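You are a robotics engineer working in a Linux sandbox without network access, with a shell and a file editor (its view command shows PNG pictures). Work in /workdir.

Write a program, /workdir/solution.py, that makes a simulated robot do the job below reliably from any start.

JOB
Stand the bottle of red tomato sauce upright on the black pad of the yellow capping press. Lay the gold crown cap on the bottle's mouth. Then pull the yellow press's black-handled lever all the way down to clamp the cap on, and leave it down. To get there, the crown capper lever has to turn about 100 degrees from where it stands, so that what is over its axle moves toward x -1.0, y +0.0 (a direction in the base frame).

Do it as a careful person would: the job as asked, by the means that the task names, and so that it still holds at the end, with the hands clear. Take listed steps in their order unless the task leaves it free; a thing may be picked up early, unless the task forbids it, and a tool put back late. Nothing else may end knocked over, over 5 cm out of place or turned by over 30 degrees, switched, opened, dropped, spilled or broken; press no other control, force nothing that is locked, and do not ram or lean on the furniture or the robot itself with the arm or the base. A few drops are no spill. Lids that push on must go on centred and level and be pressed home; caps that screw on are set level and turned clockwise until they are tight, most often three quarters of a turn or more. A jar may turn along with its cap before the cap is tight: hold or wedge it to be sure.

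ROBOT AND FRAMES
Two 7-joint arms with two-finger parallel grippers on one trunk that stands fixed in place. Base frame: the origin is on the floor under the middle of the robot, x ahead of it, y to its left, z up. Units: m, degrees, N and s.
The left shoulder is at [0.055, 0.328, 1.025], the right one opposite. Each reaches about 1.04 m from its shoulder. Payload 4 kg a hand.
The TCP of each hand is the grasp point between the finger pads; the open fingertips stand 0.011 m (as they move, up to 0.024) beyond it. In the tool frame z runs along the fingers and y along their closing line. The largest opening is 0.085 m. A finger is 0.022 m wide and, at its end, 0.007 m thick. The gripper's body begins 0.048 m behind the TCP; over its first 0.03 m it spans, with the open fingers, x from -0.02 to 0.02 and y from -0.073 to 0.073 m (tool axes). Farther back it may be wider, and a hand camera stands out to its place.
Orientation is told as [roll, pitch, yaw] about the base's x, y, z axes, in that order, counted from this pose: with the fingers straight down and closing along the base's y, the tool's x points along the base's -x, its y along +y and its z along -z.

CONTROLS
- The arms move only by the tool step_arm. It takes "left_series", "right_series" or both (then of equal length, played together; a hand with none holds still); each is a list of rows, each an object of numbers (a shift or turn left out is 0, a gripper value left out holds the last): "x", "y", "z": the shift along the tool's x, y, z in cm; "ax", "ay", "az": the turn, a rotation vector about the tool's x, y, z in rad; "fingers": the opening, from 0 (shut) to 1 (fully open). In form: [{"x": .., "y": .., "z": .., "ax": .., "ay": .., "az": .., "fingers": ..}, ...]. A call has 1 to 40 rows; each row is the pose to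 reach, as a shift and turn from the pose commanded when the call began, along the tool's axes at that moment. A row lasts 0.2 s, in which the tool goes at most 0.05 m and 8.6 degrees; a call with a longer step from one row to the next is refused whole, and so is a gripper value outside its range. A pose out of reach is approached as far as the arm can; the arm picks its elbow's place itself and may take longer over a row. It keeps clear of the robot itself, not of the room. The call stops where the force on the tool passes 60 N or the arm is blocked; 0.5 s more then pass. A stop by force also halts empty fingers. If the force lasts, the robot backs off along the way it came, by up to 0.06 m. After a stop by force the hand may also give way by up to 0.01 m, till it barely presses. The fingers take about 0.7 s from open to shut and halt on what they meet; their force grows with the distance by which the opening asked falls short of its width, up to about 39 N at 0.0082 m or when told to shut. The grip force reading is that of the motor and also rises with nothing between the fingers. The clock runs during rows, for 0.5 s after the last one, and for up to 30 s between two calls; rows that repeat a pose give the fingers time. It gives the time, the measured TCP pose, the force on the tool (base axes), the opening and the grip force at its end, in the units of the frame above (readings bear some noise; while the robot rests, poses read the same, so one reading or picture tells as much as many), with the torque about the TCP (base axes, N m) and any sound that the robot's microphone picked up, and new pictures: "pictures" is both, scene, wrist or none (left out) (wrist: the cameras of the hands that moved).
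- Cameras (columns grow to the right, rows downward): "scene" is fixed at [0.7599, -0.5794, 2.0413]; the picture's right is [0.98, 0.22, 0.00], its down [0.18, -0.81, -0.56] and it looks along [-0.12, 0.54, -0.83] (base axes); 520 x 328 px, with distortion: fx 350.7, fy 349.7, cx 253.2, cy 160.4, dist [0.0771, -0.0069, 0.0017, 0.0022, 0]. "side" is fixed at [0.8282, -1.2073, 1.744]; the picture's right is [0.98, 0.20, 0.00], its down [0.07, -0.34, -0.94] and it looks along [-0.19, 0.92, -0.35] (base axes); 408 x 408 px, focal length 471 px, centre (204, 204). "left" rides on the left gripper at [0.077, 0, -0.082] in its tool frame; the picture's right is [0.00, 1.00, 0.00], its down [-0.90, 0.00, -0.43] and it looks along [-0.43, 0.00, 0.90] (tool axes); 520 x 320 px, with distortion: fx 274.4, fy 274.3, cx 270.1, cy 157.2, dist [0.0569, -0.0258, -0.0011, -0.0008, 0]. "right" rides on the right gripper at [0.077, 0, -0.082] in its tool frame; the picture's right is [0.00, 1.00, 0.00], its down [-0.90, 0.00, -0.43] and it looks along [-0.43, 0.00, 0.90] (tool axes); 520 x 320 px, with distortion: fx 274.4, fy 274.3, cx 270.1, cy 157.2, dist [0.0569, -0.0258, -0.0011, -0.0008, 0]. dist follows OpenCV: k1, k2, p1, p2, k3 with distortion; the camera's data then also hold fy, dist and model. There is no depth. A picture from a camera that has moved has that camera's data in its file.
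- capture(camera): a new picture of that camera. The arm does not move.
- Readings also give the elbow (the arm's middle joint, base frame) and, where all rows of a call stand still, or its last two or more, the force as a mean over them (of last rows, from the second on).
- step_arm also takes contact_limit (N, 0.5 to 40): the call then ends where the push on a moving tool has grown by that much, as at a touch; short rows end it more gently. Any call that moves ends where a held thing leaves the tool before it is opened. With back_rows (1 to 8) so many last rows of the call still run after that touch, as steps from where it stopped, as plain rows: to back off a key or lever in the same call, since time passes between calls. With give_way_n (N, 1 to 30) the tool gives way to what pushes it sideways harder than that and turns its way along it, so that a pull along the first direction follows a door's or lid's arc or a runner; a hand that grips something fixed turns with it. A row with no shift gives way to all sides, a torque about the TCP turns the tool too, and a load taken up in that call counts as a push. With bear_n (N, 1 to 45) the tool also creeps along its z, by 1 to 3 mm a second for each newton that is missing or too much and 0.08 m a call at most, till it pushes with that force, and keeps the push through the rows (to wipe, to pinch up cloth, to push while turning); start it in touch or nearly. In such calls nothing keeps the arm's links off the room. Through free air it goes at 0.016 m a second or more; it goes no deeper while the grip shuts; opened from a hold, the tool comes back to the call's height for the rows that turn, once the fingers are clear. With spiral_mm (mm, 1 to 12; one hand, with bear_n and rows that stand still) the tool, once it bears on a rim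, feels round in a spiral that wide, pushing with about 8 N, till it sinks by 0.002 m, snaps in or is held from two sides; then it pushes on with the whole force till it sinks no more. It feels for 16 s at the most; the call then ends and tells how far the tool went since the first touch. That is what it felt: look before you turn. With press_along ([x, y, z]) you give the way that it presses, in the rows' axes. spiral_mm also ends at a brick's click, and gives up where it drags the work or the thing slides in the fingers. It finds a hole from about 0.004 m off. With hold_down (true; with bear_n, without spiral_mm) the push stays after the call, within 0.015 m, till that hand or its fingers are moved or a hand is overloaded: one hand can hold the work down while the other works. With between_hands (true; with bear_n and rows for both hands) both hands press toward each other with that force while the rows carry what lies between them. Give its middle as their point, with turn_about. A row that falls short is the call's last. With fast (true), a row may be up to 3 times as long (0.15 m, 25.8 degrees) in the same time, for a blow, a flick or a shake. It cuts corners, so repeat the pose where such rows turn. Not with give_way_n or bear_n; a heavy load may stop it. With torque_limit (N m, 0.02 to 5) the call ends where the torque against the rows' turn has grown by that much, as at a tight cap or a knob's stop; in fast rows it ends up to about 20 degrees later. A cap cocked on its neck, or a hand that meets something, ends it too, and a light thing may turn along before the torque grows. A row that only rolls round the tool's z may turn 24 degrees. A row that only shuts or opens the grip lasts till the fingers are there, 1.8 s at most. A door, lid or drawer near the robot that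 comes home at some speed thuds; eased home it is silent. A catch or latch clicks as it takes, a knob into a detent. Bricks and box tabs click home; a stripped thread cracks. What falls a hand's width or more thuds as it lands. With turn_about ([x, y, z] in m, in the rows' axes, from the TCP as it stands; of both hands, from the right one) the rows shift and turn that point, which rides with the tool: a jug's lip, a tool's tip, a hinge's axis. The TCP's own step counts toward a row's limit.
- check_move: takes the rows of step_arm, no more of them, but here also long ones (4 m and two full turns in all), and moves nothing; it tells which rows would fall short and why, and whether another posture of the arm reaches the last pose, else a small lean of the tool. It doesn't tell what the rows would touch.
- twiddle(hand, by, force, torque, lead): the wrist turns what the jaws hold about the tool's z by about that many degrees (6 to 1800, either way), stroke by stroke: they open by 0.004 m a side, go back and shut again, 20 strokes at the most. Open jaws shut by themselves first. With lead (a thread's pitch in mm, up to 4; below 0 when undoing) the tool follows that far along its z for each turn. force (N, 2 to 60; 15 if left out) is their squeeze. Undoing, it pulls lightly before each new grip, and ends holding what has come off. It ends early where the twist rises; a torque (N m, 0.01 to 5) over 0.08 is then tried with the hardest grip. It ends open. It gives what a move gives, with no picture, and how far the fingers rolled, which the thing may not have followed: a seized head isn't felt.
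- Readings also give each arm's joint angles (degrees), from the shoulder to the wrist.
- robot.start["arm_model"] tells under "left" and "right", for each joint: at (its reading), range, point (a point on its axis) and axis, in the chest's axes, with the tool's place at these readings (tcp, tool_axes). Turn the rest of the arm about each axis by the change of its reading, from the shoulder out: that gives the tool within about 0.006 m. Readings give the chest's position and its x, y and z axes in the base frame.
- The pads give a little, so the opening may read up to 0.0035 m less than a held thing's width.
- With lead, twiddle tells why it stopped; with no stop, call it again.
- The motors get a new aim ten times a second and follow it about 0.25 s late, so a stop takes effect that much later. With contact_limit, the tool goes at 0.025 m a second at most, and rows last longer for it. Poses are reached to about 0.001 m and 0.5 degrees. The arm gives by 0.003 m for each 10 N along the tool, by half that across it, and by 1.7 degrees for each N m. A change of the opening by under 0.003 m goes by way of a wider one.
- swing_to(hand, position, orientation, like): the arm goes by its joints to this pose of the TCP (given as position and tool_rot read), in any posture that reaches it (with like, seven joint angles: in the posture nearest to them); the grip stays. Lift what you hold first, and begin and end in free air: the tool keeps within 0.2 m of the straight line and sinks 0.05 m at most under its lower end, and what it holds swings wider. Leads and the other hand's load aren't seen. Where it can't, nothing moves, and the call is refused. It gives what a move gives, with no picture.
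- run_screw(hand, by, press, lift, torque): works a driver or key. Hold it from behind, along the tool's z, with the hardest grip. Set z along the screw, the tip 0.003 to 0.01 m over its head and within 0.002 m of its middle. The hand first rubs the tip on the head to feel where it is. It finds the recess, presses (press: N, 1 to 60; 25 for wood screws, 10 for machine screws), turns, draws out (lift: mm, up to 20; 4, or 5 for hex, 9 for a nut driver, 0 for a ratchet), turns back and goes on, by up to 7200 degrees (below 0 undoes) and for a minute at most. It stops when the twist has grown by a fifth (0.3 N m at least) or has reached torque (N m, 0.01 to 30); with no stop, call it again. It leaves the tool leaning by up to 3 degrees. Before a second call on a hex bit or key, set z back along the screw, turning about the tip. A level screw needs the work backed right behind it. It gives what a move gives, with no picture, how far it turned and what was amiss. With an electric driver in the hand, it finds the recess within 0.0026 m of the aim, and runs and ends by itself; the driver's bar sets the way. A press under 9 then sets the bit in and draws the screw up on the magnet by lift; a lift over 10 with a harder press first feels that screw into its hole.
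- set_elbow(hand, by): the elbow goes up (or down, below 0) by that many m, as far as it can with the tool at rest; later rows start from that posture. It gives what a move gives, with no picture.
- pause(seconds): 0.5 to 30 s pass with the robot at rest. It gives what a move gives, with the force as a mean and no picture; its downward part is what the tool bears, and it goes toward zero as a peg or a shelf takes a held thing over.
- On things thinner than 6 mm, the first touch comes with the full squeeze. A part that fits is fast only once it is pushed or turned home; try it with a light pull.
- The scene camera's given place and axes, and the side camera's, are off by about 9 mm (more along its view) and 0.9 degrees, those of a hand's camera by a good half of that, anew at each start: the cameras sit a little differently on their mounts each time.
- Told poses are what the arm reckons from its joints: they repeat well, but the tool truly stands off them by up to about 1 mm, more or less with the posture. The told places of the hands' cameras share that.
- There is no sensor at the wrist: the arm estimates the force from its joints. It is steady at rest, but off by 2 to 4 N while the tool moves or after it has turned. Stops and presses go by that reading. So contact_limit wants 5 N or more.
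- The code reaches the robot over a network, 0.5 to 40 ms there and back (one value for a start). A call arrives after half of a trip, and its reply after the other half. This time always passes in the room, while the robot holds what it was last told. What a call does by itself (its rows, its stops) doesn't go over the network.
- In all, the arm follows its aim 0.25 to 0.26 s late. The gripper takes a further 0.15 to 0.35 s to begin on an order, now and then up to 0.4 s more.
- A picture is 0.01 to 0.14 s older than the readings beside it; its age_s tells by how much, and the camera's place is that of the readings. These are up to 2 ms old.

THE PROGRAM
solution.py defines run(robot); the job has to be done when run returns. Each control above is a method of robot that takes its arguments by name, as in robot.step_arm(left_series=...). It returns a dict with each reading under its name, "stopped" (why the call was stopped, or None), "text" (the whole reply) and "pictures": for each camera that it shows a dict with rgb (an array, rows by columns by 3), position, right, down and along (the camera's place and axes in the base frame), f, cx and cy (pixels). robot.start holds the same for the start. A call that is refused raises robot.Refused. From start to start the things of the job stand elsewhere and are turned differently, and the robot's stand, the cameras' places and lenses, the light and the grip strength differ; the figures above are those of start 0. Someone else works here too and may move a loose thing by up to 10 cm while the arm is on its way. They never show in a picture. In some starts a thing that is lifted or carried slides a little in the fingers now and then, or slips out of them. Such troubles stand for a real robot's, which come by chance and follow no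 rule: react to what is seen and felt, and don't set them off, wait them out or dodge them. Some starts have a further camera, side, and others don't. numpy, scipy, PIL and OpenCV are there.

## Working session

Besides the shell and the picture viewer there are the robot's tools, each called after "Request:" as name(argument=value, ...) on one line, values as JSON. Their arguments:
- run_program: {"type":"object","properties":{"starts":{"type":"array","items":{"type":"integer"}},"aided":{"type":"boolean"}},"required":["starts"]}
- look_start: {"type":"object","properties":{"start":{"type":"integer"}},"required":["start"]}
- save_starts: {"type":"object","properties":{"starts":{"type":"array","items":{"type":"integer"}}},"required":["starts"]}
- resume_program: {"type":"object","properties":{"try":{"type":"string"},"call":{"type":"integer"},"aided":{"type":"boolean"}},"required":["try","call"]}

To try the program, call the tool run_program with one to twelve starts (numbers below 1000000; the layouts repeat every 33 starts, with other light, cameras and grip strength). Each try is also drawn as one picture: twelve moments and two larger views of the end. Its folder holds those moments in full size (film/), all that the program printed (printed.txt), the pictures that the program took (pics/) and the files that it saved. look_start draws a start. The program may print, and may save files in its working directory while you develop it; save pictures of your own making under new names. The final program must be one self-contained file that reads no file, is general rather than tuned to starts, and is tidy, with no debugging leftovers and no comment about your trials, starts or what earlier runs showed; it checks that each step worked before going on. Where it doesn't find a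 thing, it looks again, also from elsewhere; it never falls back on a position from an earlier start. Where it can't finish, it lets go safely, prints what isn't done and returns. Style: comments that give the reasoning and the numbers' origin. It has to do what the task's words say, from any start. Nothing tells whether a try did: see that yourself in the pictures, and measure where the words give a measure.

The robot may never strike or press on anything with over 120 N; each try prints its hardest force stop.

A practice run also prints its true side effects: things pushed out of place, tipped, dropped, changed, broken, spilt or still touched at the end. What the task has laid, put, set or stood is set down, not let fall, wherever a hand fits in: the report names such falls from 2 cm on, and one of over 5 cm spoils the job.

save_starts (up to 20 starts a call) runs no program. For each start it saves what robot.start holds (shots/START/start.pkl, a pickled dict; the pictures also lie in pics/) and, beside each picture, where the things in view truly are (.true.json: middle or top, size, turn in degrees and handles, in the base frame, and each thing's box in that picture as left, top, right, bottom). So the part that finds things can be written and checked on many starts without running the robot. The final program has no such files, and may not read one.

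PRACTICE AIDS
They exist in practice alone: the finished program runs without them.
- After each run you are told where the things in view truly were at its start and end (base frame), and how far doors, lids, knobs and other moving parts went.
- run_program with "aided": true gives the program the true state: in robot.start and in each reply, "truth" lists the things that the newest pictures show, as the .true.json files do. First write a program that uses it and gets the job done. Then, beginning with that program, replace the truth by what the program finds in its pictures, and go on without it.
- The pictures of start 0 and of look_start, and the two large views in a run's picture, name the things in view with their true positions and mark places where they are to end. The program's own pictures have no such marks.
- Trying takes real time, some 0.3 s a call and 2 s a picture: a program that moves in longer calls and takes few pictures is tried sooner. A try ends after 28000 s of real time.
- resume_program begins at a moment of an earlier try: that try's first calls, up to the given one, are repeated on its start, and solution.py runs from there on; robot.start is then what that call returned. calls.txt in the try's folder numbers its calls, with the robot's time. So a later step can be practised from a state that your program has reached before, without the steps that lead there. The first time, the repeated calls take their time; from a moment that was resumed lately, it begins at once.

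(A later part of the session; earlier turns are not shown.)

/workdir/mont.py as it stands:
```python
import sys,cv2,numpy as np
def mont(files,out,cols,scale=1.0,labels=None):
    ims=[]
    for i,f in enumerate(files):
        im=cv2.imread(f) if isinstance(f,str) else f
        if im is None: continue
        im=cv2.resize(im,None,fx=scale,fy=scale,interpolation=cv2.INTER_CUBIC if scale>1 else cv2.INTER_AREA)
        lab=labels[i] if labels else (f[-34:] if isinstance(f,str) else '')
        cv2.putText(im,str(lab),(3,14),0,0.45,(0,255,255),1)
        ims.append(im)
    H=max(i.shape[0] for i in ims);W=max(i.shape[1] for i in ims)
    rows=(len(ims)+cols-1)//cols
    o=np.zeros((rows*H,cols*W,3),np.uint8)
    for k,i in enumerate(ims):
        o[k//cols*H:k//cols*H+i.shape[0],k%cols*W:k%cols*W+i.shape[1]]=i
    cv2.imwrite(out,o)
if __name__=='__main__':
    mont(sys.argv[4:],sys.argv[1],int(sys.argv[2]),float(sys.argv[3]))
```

View /workdir/v/a.png

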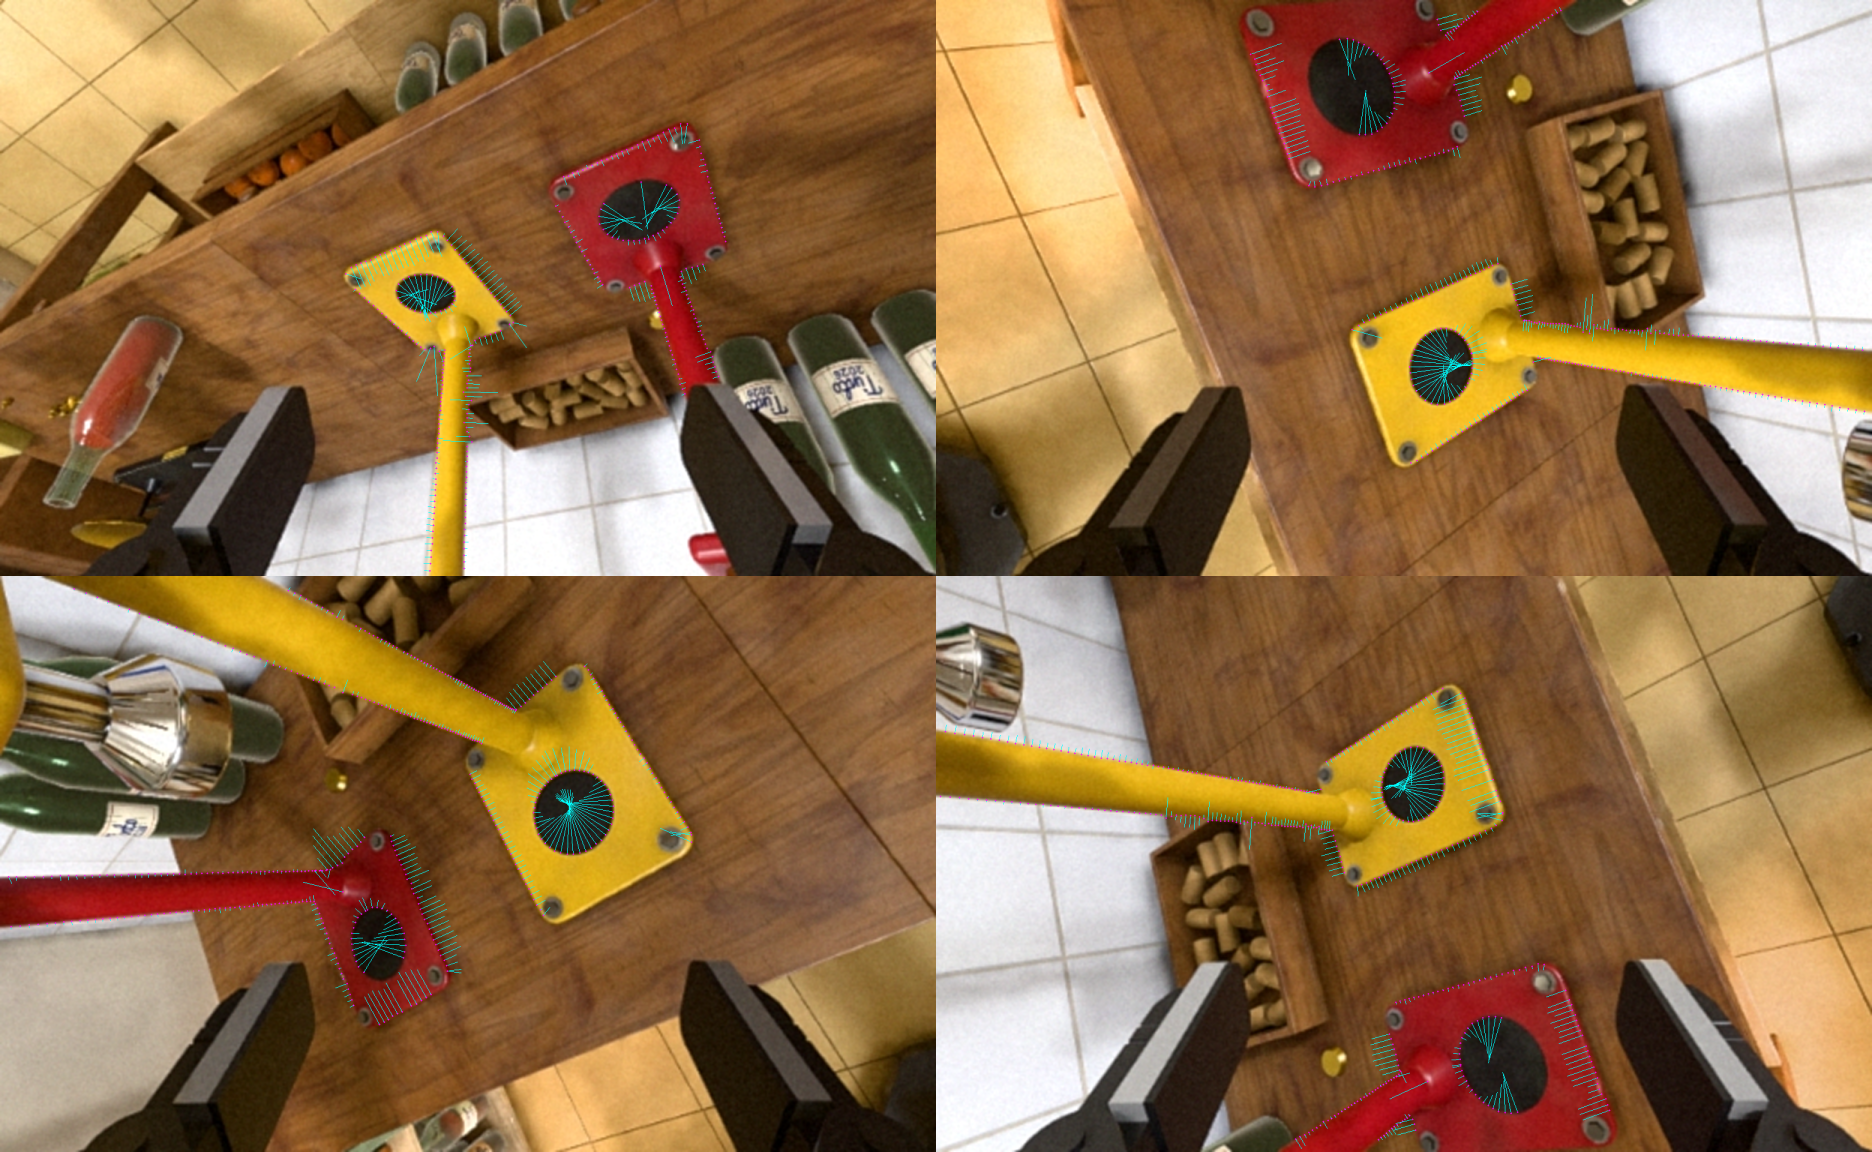

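```bash
cd /workdir/dev; wc -l *.py; cat mk.sh; cat p0_head.py p1_geom.py
```

```text
   20 an1.py
   11 an2.py
   36 an3.py
   16 an4.py
   12 an5.py
   11 an6.py
   18 an7.py
   90 base.py
   45 c1.py
   31 dev_log.py
   34 dev_truth.py
   16 ex1.py
   36 ex2.py
   48 ex3.py
   18 ex4.py
   52 ex5.py
   17 ex6.py
   23 exh.py
    9 p0_head.py
  283 p1_geom.py
  233 p2_arm.py
  133 p3_view.py
   54 p4_fit.py
  140 p5_ways.py
  314 p6_job.py
    8 t1.py
   11 t2.py
   27 t3.py
    9 t4.py
   13 t5.py
   10 tr.py
 1778 total
cd /workdir/dev; cat p0_head.py p1_geom.py p3_view.py $( [ -f p4_fit.py ] && echo p4_fit.py) p2_arm.py p5_ways.py p6_job.py "$@" > ../solution.py; python3 -m py_compile ../solution.py
"""Cap a bottle of tomato sauce with the yellow bench press."""
import warnings

import cv2
import numpy as np
from scipy import ndimage
from scipy.optimize import least_squares
from scipy.spatial.transform import Rotation

# ------------------------------------------------------------------ measures
# Lengths are in metres.  The "bench frame" has its origin on the bench top under
# the middle of the yellow press's pad, x toward the press's column and z up.
BENCH_Z = 0.86            # bench top over the floor
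PAD_TOP, PAD_R = 0.010, 0.035
CORKER_Y = 0.26           # the red corker stands beside the press, on a like base plate
BOTTLE_R, BOTTLE_H, NECK_R = 0.031, 0.220, 0.014
CAP_R, CAP_H = 0.0157, 0.006
LEVER_PIVOT = np.array([0.022, -0.044, 0.392])
LEVER_LEAN = 11.5         # degrees by which the raised lever leans toward the wall
LEVER_TRAVEL = 105.0      # degrees from raised to its end stop
MAX_OPENING = 0.085
CAMERA_AT = np.array([0.077, 0.0, -0.082])     # hand camera, tool frame
CAMERA_LEAN = 25.5        # degrees between its line of sight and the fingers
UP = np.array([0.0, 0.0, 1.0])
TOOL_DOWN = np.diag([-1.0, 1.0, -1.0])         # tool axes at roll = pitch = yaw = 0


class GiveUp(Exception):
    """The job can't be finished safely; the text says why."""


# ------------------------------------------------------------------ geometry
def unit(v):
    return v / np.linalg.norm(v, axis=-1, keepdims=True)


def turn(rotvec):
    return Rotation.from_rotvec(rotvec).as_matrix()


def turn_z(degrees):
    return turn([0.0, 0.0, np.radians(degrees)])


def rotvec_of(R):
    """Rotation vectors of a stack of matrices (turns well below 180 degrees)."""
    v = 0.5 * np.stack([R[..., 2, 1] - R[..., 1, 2], R[..., 0, 2] - R[..., 2, 0],
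                        R[..., 1, 0] - R[..., 0, 1]], -1)
    s = np.linalg.norm(v, axis=-1, keepdims=True)
    c = 0.5 * (np.trace(R, axis1=-2, axis2=-1)[..., None] - 1.0)
    return v * np.arctan2(s, c) / np.maximum(s, 1e-12)


def heading(v):
    return np.degrees(np.arctan2(v[1], v[0]))


def level(azimuth):
    return np.array([np.cos(np.radians(azimuth)), np.sin(np.radians(azimuth)), 0.0])


def wrap(degrees):
    return (degrees + 180.0) % 360.0 - 180.0


def leaning(azimuth, tilt):
    """Tool axes with the fingers leaning from straight down toward `azimuth` by
    `tilt` degrees, the closing line level and the camera underneath."""
    return turn_z(azimuth) @ turn([0.0, -np.radians(tilt), 0.0]) @ TOOL_DOWN


def viewing(target, azimuth, slant, distance, roll=0.0):
    """Tool pose whose camera looks at `target` from `distance`, toward `azimuth`
    and `slant` degrees off straight down, rolled about its line of sight."""
    sight = leaning(azimuth, slant)[:, 2]
    R = turn(np.radians(roll) * sight) @ leaning(azimuth, slant - CAMERA_LEAN)
    return target - distance * sight - R @ CAMERA_AT, R


def angle_between(R, S):
    return np.degrees(np.arccos(np.clip((np.sum(R * S) - 1.0) / 2, -1.0, 1.0)))


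def steps_between(a, b, step, degrees):
    """How many steps of at most these sizes lead from pose a to pose b."""
    need = max(np.linalg.norm(b[0] - a[0]) / step, angle_between(a[1], b[1]) / degrees, 1.0)
    return int(np.ceil(need))


def between(a, b, count):
    """`count` poses on the straight way from pose a (left out) to pose b."""
    share = np.arange(1, count + 1)[:, None] / count
    spin = Rotation.from_matrix(a[1].T @ b[1]).as_rotvec()
    return list(zip(a[0] + share * (b[0] - a[0]), a[1] @ turn(share * spin)))


def through(stations, step, degrees):
    """Poses in short steps along straight ways from station to station, the first left out."""
    return [pose for a, b in zip(stations, stations[1:])
            for pose in between(a, b, steps_between(a, b, step, degrees))]


class Bench:
    """Where the bench frame lies in the robot's base frame."""

    def __init__(self, x, y, yaw):
        self.origin = np.array([x, y, BENCH_Z])
        self.yaw = yaw
        self.R = turn_z(yaw)

    def to_base(self, points):
        return np.asarray(points, float) @ self.R.T + self.origin

    def to_bench(self, points):
        return (np.asarray(points, float) - self.origin) @ self.R

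    def pose(self, point, R, tool_point=(0.0, 0.0, 0.0)):
        """The TCP's pose that puts a point of the tool at `point`, with tool axes R."""
        return self.to_base(point - R @ tool_point), self.R @ R


def lever_direction(angle):
    """Along the lever, in the bench frame, when it has been pulled by `angle`."""
    a = np.radians(LEVER_LEAN - angle)
    return np.array([np.sin(a), 0.0, np.cos(a)])


# ------------------------------------------------------------------ kinematics
class Chain:
    """One arm's kinematics, from the arm model; works on stacks of postures."""

    def __init__(self, model, chest, chest_axes):
        A, chest = np.array(chest_axes, float).T, np.array(chest, float)
        self.q0 = np.radians(model["at"])
        self.low, self.high = np.radians(model["range"]).T
        self.points = np.array(model["point"]) @ A.T + chest
        self.axes = unit(np.array(model["axis"]) @ A.T)
        self.tcp = A @ np.array(model["tcp"]) + chest
        self.tool = Rotation.from_matrix(A @ np.array(model["tool_axes"]).T).as_matrix()
        self.cross = np.array([np.cross(np.eye(3), a) for a in self.axes])

    def forward(self, q):
        """TCP, tool axes, and a point on and the direction of each joint's axis."""
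        n = len(q)
        R, t = np.broadcast_to(np.eye(3), (n, 3, 3)), np.zeros((n, 3))
        points, axes = np.empty((n, 7, 3)), np.empty((n, 7, 3))
        for i, K in enumerate(self.cross):
            points[:, i] = R @ self.points[i] + t
            axes[:, i] = R @ self.axes[i]
            a = (q[:, i] - self.q0[i])[:, None, None]
            R = R @ (np.eye(3) + np.sin(a) * K + (1.0 - np.cos(a)) * (K @ K))
            t = points[:, i] - R @ self.points[i]
        return R @ self.tcp + t, R @ self.tool, points, axes

    def solve(self, q, position, R, rounds, damping=0.01, centring=0.0):
        """Least-motion steps toward the poses, which is also how the arm itself
        follows rows.  `centring` spends the spare freedom on leaving the joints'
        ends.  Gives the postures and how far each misses (m, with 0.2 m a radian)."""
        q = q.copy()
        middle, half = (self.high + self.low) / 2, (self.high - self.low) / 2
        for k in range(rounds + 1):
            p, Rq, points, axes = self.forward(q)
            error = np.concatenate([position - p, 0.2 * rotvec_of(R @ Rq.swapaxes(1, 2))], 1)
            if k == rounds:
                return q, np.linalg.norm(error, axis=1)
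            Jt = np.concatenate([np.cross(axes, p[:, None] - points), 0.2 * axes], 2)
            J = Jt.swapaxes(1, 2)
            drift = -centring * ((q - middle) / half) ** 7 * (k < rounds - 3)
            rest = error[..., None] - J @ drift[..., None]
            step = drift + (Jt @ np.linalg.solve(J @ Jt + damping ** 2 * np.eye(6), rest))[..., 0]
            step /= np.maximum(1.0, np.abs(step).max(1, keepdims=True) / 0.5)
            q = np.clip(q + step, self.low, self.high)

    def slack(self, q):
        """Degrees left to the nearest joint's end."""
        return np.degrees(np.minimum(q - self.low, self.high - q).min(-1))


def arm_balls(points):
    """Balls (centres, radii) that cover the links from the shoulder to the flange."""
    #        from, to joint, share of the way, radius
    layout = [(1, 2, 0.4, 0.06), (1, 2, 0.8, 0.06), (2, 3, 0.2, 0.055), (2, 3, 0.6, 0.06),
              (2, 3, 1.0, 0.07), (3, 4, 0.35, 0.06), (3, 4, 0.7, 0.05), (4, 5, 0.0, 0.045),
              (4, 5, 0.5, 0.05), (4, 5, 1.0, 0.06), (5, 6, 0.3, 0.052), (5, 6, 0.55, 0.044),
              (5, 6, 0.8, 0.042)]
    a, b, share, radius = np.array(layout).T
    a, b = a.astype(int), b.astype(int)
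    return points[:, a] + (points[:, b] - points[:, a]) * share[:, None], radius


def hand_balls(opening):
    """Rows (x, y, z, radius) in the tool frame that cover the hand but for its finger
    pads; the outline is measured on pictures taken by the other hand."""
    gap = opening / 2
    balls = [(0, 0, -0.064, 0.020), (0, 0, -0.092, 0.028), (0, 0, -0.122, 0.040),
             (0, 0, -0.150, 0.040), (0.082, 0, -0.100, 0.020), (0.052, 0, -0.116, 0.010)]
    for side in (-1, 1):
        balls += [(0, side * (gap + 0.010), -0.018, 0.014),
                  (0, side * (0.022 + 0.8 * gap), -0.040, 0.019),
                  (0, side * (0.038 + 0.4 * gap), -0.060, 0.019),
                  (0, side * 0.052, -0.078, 0.019), (0, side * 0.025, -0.072, 0.022),
                  (0.064, side * 0.030, -0.155, 0.021)]
        balls += [(-0.044, side * 0.010, z, 0.014) for z in (-0.094, -0.111)]
    return np.array(balls + [(0.064, 0, -0.155, 0.021)])


def fingertip(opening):
    """How far the fingertips stand beyond the TCP: they swing forward as they shut."""
    return np.interp(opening, [0.0, 0.03, 0.045, 0.06, 0.075, 0.085],
                     [0.0243, 0.0235, 0.0218, 0.0190, 0.0148, 0.011])


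def pad_balls(opening):
    """The same for the pads, 0.022 wide and 0.007 thick."""
    tip = fingertip(opening) - 0.0035
    return np.array([(x, side * (opening / 2 + 0.0035), tip - back, 0.0037)
                     for side in (-1, 1) for x in (-0.0075, 0.0075) for back in (0, 0.012)])


# ------------------------------------------------------------------ obstacles
def block(x, y, z, radius=0.0):
    """A box from spans along x, y, z, grown by `radius` in x and y only."""
    spans = np.array([np.broadcast_to(np.array(s, float), 2) for s in (x, y, z)])
    return np.r_[spans.mean(1), np.ptp(spans, axis=1) / 2, radius]


def block_distance(points, blocks):
    """Distance from each point to the nearest block (negative inside)."""
    x, y, z = (np.ascontiguousarray(points[..., i], np.float32) for i in range(3))
    nearest = np.full(x.shape, 9.0, np.float32)
    for cx, cy, cz, hx, hy, hz, radius in np.asarray(blocks, np.float32):
        dx, dy, dz = np.abs(x - cx) - hx, np.abs(y - cy) - hy, np.abs(z - cz) - hz
        flat = (np.sqrt(np.maximum(dx, 0) ** 2 + np.maximum(dy, 0) ** 2)
                + np.minimum(np.maximum(dx, dy), 0) - radius)
        d = (np.sqrt(np.maximum(flat, 0) ** 2 + np.maximum(dz, 0) ** 2)
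             + np.minimum(np.maximum(flat, dz), 0))
        np.minimum(nearest, d, out=nearest)
    return nearest


# Keep-out shapes in the bench frame, measured on pictures rectified to the bench.
BENCH_TOP = [block((-0.2, 0.39), (-0.9, 0.58), (-0.3, 0.0))]
BASE_PLATES = [block((-0.065, 0.095), (y - 0.058, y + 0.058), (0, PAD_TOP), 0.01)
               for y in (0, CORKER_Y)]
BOLTS = [block(x, y + side * 0.055, (0, 0.016), 0.008)
         for x in (-0.06, 0.092) for y in (0, CORKER_Y) for side in (-1, 1)]
FURNITURE = [
    block(0.068, 0, (0, 0.37), 0.018), block(0.068, 0, (0, 0.04), 0.026),    # press: column
    block((-0.015, 0.085), (-0.016, 0.016), (0.361, 0.423), 0.007),           # head
    block(0, 0, (0.314, 0.342), 0.020), block(0, 0, (0.34, 0.525), 0.011),    # bell, ram
    block((0.002, 0.042), (-0.055, 0), (0.372, 0.412)),                       # lever's hub
    block(0.068, 0.26, (0, 0.52), 0.02),                                      # corker: column
    block((-0.02, 0.09), (0.24, 0.28), (0.30, 0.37), 0.008),                  # funnel
    block((-0.02, 0.09), (0.21, 0.28), (0.49, 0.58), 0.008),                  # head
    block(0, 0.26, (0.42, 0.68), 0.012),                                      # ram
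    block((0.02, 0.09), 0.216, (0.55, 0.86), 0.018),                          # lever
    block((0.185, 0.37), (-0.08, 0.195), (0, 0.055)),                         # tray of corks
    block(0.205, (0.30, 0.49), (0, 0.33), 0.042),                             # wine bottles
    block(0.2, (-0.775, -0.525), (0, 0.125), 0.1),                            # scales
    block(0.2, -0.65, (0, 0.22), 0.05),                                       # their pointer
    block(-0.05, (-0.72, -0.46), (0, 0.065), 0.025),                          # their weights
    block((-0.12, 0.0), (-0.88, -0.76), (0, 0.045)),                          # soap
    block((0.385, 2), (-3, 3), (-1, 2)),                                      # wall
    block((0.15, 0.4), (-0.9, 0.6), (0.78, 1.2)),                             # shelf on it
    block((-3, 0.4), (0.68, 2), (-1, 2)),                                     # pantry shelves
    block((-0.25, 0.4), (-2, -0.9), (-1, 0.0)),                               # barrel's stand
    block((-0.1, 0.4), (-2, -0.92), (0, 0.65)),                               # barrel
]
# The robot's plate, mast and head, in the base frame.
TRUNK = [block((-0.08, 0.2), (-0.48, 0.48), (0.6, 0.745)), block(-0.03, 0, (0.7, 1.52), 0.035),
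         block((-0.11, 0.09), (-0.11, 0.11), (1.48, 1.63))]


def bottle_blocks(foot, spare=0.0):
    """The bottle, with `spare` more all round; until it is found, wherever it might stand."""
    if foot is None:
        return [block((-0.2, 0.39), (-0.6, 0.5), (0, PAD_TOP + BOTTLE_H))]
    x, y, z = foot
    return [block(x, y, (z, z + 0.165), BOTTLE_R + spare),
            block(x, y, (z, z + BOTTLE_H + 0.004), NECK_R + 0.002 + spare)]


def lever_blocks(angle, reach=0.285):
    """The lever as a string of small blocks; its handle begins 0.18 from the axle."""
    blocks = []
    for r in np.arange(0.04, reach - 0.009, 0.026):
        x, y, z = LEVER_PIVOT + r * lever_direction(angle)
        size = 0.014 if r > 0.17 else 0.010
        blocks.append(block(x, y, (z - size, z + size), size))
    return blocks
```

```bash
cd /workdir/dev; cat p3_view.py p4_fit.py c1.py
```

```text
# ------------------------------------------------------------------ pictures
def ramp(value, zero, one):
    return np.clip((value - zero) / (one - zero), 0.0, 1.0)


class View:
    """One picture with its camera.  `mount` corrects the camera's told place: a shift
    and a rotation vector, both in the camera's own axes."""

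    def __init__(self, picture, mount=None):
        self.rgb = picture["rgb"].astype(np.float32)
        self.told_position = np.array(picture["position"], float)
        axes = np.array([picture["right"], picture["down"], picture["along"]], float).T
        self.told_axes = Rotation.from_matrix(axes).as_matrix()
        self.focal = np.array([picture["f"], picture.get("fy", picture["f"])], float)
        self.centre = np.array([picture["cx"], picture["cy"]], float)
        self.dist = np.array(picture.get("dist", np.zeros(5)), float)
        self.place(np.zeros(6) if mount is None else mount)

        # Wood, tiles, steel and shadows have G close to (R + B) / 2 in any light.  The
        # excess of G, as a share of the brightness, is about +0.2 on yellow paint and
        # gold, -0.18 on the sauce and -0.42 on red paint.
        r, g, b = cv2.split(cv2.GaussianBlur(self.rgb, (0, 0), 0.6))
        self.bright = np.maximum(np.maximum(r, g), b)
        tint = (g - (r + b) / 2) / (self.bright + 8)
        self.tint = tint - np.median(tint[np.abs(tint) < 0.1])       # less the colour cast
        self.yellow = ramp(self.tint, 0.05, 0.12) * ramp((r - g) / (self.bright + 8), 0.02, 0.1)
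        self.red = ramp(self.tint, -0.2, -0.3)
        self.dark = ramp(self.bright, 85, 55) * (1 - self.red)       # pads read 25 to 60
        self.paint = self.yellow * (1 - self.dark)

    def place(self, mount):
        self.position = self.told_position + self.told_axes @ mount[:3]
        self.axes = self.told_axes @ turn(mount[3:])

    def flat(self, points):
        """Where points fall on a plane 1 m ahead of the camera."""
        c = (points - self.position) @ self.axes
        depth = np.maximum(c[..., 2:], 1e-3)
        return np.clip(c[..., :2] / depth, -1.6, 1.6)    # the lens model holds no farther out

    def project(self, points):
        flat = self.flat(points)
        x, y = flat[..., 0], flat[..., 1]
        k1, k2, p1, p2, k3 = self.dist
        r2 = x * x + y * y
        near = np.minimum(r2, 1.6)
        gain = 1 + near * (k1 + near * (k2 + near * k3))
        bent = np.stack([x * gain + 2 * p1 * x * y + p2 * (r2 + 2 * x * x),
                         y * gain + p1 * (r2 + 2 * y * y) + 2 * p2 * x * y], -1)
        return bent * self.focal + self.centre

    def shows(self, pixels, border=1):
        size = np.array(self.rgb.shape[1::-1])
        return ((pixels >= border) & (pixels <= size - 1 - border)).all(-1)

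    def read(self, layer, pixels):
        """Values of a layer at fractional pixels, of any shape."""
        spots = pixels.reshape(-1, 2).astype(np.float32)
        count = len(spots)
        spots = np.resize(spots, (count // 1024 + 1, 1024, 2))     # remap wants a picture
        values = cv2.remap(layer, spots, None, cv2.INTER_LINEAR, borderMode=cv2.BORDER_REPLICATE)
        return values.reshape(-1, *layer.shape[2:])[:count].reshape(pixels.shape[:-1] + layer.shape[2:])

    def share(self, layer, points, unseen=0.0):
        """Mean of a layer over the last axis of points; `unseen` counts outside the picture."""
        pixels = self.project(points)
        return np.where(self.shows(pixels), self.read(layer, pixels), unseen).mean(-1)


def lattice(xs, ys, zs):
    return np.stack(np.meshgrid(xs, ys, zs, indexing="ij"), -1).reshape(-1, 3)


def ring(radius, z, count=48, x=0.0, y=0.0):
    a = np.arange(count) * 2 * np.pi / count
    return np.stack([x + radius * np.cos(a), y + radius * np.sin(a), np.full(count, z)], 1)


def peaks(score, apart, count):
    """Indices of the highest local maxima of a grid of scores."""
    tops = np.argwhere(score == ndimage.maximum_filter(score, apart))
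    return tops[np.argsort(-score[tuple(tops.T)])[:count]]


# ------------------------------------------------------------------ the press
def press_match(view, poses):
    """How well the colours fit the press and the corker at poses (x, y, yaw); 1 at best."""
    plate = np.vstack([ring(0.045, PAD_TOP, 10), ring(0.06, PAD_TOP, 14),
                       lattice((-0.04, 0.065), (-0.058, 0.058), PAD_TOP)])
    pad = np.vstack([ring(0.012, PAD_TOP, 4), ring(0.026, PAD_TOP, 8)])
    around = np.vstack([lattice(np.linspace(-0.07, 0.1, 5), (-0.085, 0.085), 0.0),
                        lattice((-0.092, 0.122), np.linspace(-0.06, 0.06, 4), 0.0)])
    column = lattice(0.068, 0.0, np.linspace(0.04, 0.34, 10))
    head = lattice((-0.005, 0.035, 0.075), (-0.008, 0.008), (0.38, 0.405))
    beside = np.array([0.0, CORKER_Y, 0.0])
    groups = [(view.paint, plate, 3), (view.dark, pad, 2), (1 - view.yellow, around, 1),
              (view.yellow, column, 2), (view.yellow, head, 1), (view.red, plate + beside, 1.5),
              (view.dark, pad + beside, 0.5), (view.red, column * (1, 1, 1.5) + beside, 1.5)]
    turns = Rotation.from_euler("z", poses[:, 2:], degrees=True).as_matrix()
    origins = np.c_[poses[:, :2], np.full(len(poses), BENCH_Z)]
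    total = sum(weight * view.share(layer, points @ turns.swapaxes(1, 2) + origins[:, None], 0.3)
                for layer, points, weight in groups)
    return total / sum(weight for _, _, weight in groups)


def polish_press(view, pose):
    """Climb from a pose (x, y, yaw) to the best match nearby: (match, pose)."""
    for size in (1.0, 1.0, 0.5, 0.25):
        steps = size * np.arange(-2, 3)
        poses = pose + lattice(0.006 * steps, 0.006 * steps, 2.5 * steps)
        match = press_match(view, poses)
        pose = poses[match >= match.max() - 0.002].mean(0)
    return match.max(), pose


def spot_press(view):
    """Search all that the arms could reach for a dark disc on yellow, then try every
    turn of the press about the best spots: (match, pose)."""
    cell = 0.005
    xs, ys = np.arange(-0.6, 1.4, cell), np.arange(-1.4, 1.4, cell)
    pixels = view.project(lattice(xs, ys, BENCH_Z + PAD_TOP)).reshape(len(xs), len(ys), 2)
    radius = np.hypot(*np.mgrid[-13:14, -13:14]) * cell
    found = 1.0
    for layer, mask in ((view.paint, (radius > 0.04) & (radius < 0.064)),
                        (view.dark, radius < 0.028)):
        rectified = view.read(layer, pixels) * view.shows(pixels)
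        found = found * (0.1 + cv2.filter2D(rectified, -1, (mask / mask.sum()).astype(np.float32)))
    poses = np.vstack([lattice(xs[i] + np.array([-0.012, 0, 0.012]),
                               ys[j] + np.array([-0.012, 0, 0.012]), np.arange(-180, 180, 6))
                       for i, j in peaks(found, 9, 12)])
    return polish_press(view, poses[np.argmax(press_match(view, poses))])


def outline(view, cloud, spacing):
    """Points along the silhouette of a convex cloud, `spacing` pixels apart, and the
    outward direction of the silhouette in the picture at each."""
    flat = view.flat(cloud) * view.focal
    hull = cv2.convexHull(flat.astype(np.float32), returnPoints=False)[:, 0]
    hull = np.r_[hull, hull[0]]
    sides = np.diff(flat[hull], axis=0)
    lengths = np.linalg.norm(sides, axis=1) + 1e-9
    ends = np.r_[0.0, np.cumsum(lengths)]
    along = np.arange(0.0, ends[-1], spacing)
    side = np.searchsorted(ends, along, side="right") - 1
    share = ((along - ends[side]) / lengths[side])[:, None]
    points = cloud[hull[side]] * (1 - share) + cloud[hull[side + 1]] * share
    return points, sides[side][:, ::-1] * (1, -1) / lengths[side, None]


def edges_near(view, pixels, normals, inside, outside, reach):
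    """Look along each normal for the edge that has the layer `inside` before it and
    `outside` behind it.  Gives its distance in pixels and whether it is a clear one."""
    steps = np.arange(-reach - 3, reach + 3.1, 0.5)
    line = pixels[:, None] + steps[:, None] * normals[:, None]
    colour = view.read(view.rgb, line)
    slope = np.linalg.norm(colour[:, 2:] - colour[:, :-2], axis=2)
    gate = view.read(inside, line[:, :-12]) * view.read(outside, line[:, 12:])
    score = slope[:, 5:-5] * gate
    best, rows = score.argmax(1), np.arange(len(pixels))
    around = best[:, None] + 5 + np.arange(-4, 5)
    weight = slope[rows[:, None], around]
    weight = np.maximum(weight - 0.5 * weight.max(1, keepdims=True), 0) + 1e-6
    distance = (steps[1:-1][around] * weight).sum(1) / weight.sum(1)
    clear = (score[rows, best] > 7) & (gate[rows, best] > 0.5) & view.shows(line).all(1)
    return distance, clear


def plate_cloud(y, half=0.068, front=-0.075, back=0.105, corner=0.012, bevel=0.003):
    return np.vstack([ring(corner - inset, z, 24, x, y + side * (half - corner))
                      for x in (front + corner, back - corner) for side in (-1, 1)
                      for inset, z in ((bevel, 0.0), (0.0, bevel), (0.0, PAD_TOP - bevel),
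                                       (0.3 * bevel, PAD_TOP - 0.3 * bevel), (bevel, PAD_TOP))])


def press_parts(view):
    """(convex cloud, layer inside, layer outside) for each part with a clear outline."""
    def column(y, top):
        return np.vstack([ring(0.016, z, 48, 0.068, y) for z in (0.045, top)])

    return [(ring(PAD_R, PAD_TOP), view.dark, view.paint),
            (ring(PAD_R, PAD_TOP, y=CORKER_Y), view.dark, view.red),
            (column(0.0, 0.35), view.yellow, 1 - view.yellow),
            (column(CORKER_Y, 0.29), view.red, 1 - view.red),
            (plate_cloud(0.0), view.yellow, 1 - view.yellow),
            (plate_cloud(CORKER_Y), view.red, 1 - view.red)]
import sys,pickle
for f in ('p0_head','p1_geom','p3_view','p4_fit'): exec(open(f+'.py').read())
sys.path.insert(0,'..')
from mont import mont
np.set_printoptions(precision=2,suppress=True,linewidth=170)
def load(run): return pickle.load(open(f'/workdir/runs/{run}/pics.pkl','rb'))
def tbench(D):
    p=[t for t in D['start']['truth'] if t['name']=='capper bottle stand'][0];return np.array([p['top'][0],p['top'][1],p['yaw']+90])
def fit(views,pose,W=(1,1,1,1,0.3,0.3),draw=False):
    x=np.r_[pose,np.zeros(6),np.zeros(6)]
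    for reach in (10,5,3,2):
        B=Bench(*x[:3]);M=[]
        for v in views:
            v.place(x[3:9]);m=[]
            for k,(cloud,ins,outs) in enumerate(press_parts(v)):
                P,N=outline(v,B.to_base(cloud),3.0);px=v.project(P);d,ok=edges_near(v,px,N,ins,outs,reach)
                m.append(np.c_[B.to_bench(P),N,(px*N).sum(1)+d,np.full(len(P),k),px+d[:,None]*N][ok])
            M.append(np.vstack(m))
        def res(x,raw=False):
            B=Bench(*x[:3]);o=[]
            for v,m in zip(views,M):
                v.place(x[3:9]);k=m[:,6].astype(int);r=(v.project(B.to_base(m[:,:3]))*m[:,3:5]).sum(1)-m[:,5]+x[9+k]
                o.append(r if raw else r*np.array(W)[k])
            return o if raw else np.r_[np.concatenate(o),0.3*x[3:6]/0.005,0.3*x[6:9]/0.008,x[9:]]
        x=least_squares(res,x,loss='soft_l1' if reach>3 else 'cauchy',f_scale=0.4,x_scale=np.r_[1e-3,1e-3,0.2,[1e-3]*3,[2e-3]*3,[0.3]*6]).x
    r=res(x,True);ims=[]
    if draw:
        for v,m,rr in zip(views,M,r):
            im=cv2.resize(v.rgb[...,::-1].astype(np.uint8),None,fx=3,fy=3,interpolation=cv2.INTER_CUBIC)
            for q,e in zip(m,rr):
                a=(q[7:9]+0.5)*3;b=a+q[3:5]*e*20;cv2.line(im,tuple(a.astype(int)),tuple(b.astype(int)),(255,255,0),1);cv2.circle(im,tuple(a.astype(int)),1,(255,0,255),-1)
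            ims.append(im)
    k=np.concatenate([m[:,6] for m in M]);r=np.concatenate(r)
    return x,np.array([np.median(np.abs(r[k==i])) for i in range(6)]),ims
if __name__=='__main__':
  for run in sys.argv[1:]:
    D=load(run);tb=tbench(D)
    for cam in ('left','right'):
        views=[View(p['pic']) for p in D['pics'] if 'calibrate' in p['tag'] and p['cam']==cam]
        if not views: continue
        for W in ((1,1,1,1,0.05,0.05),(1,1,1,1,1,1),(1,1,0.1,0.1,0.05,0.05)):
            x,med,ims=fit(views,tb,W,True)
            print(run,cam,'bench',(x[:3]-tb)*(1e3,1e3,1),'mount',x[3:6]*1e3,np.degrees(x[6:9]),'bias',x[9:],'med',med)
        x,med,ims=fit(views,tb,draw=True)
        mont(ims,'../v/a.png',2,0.6)
```

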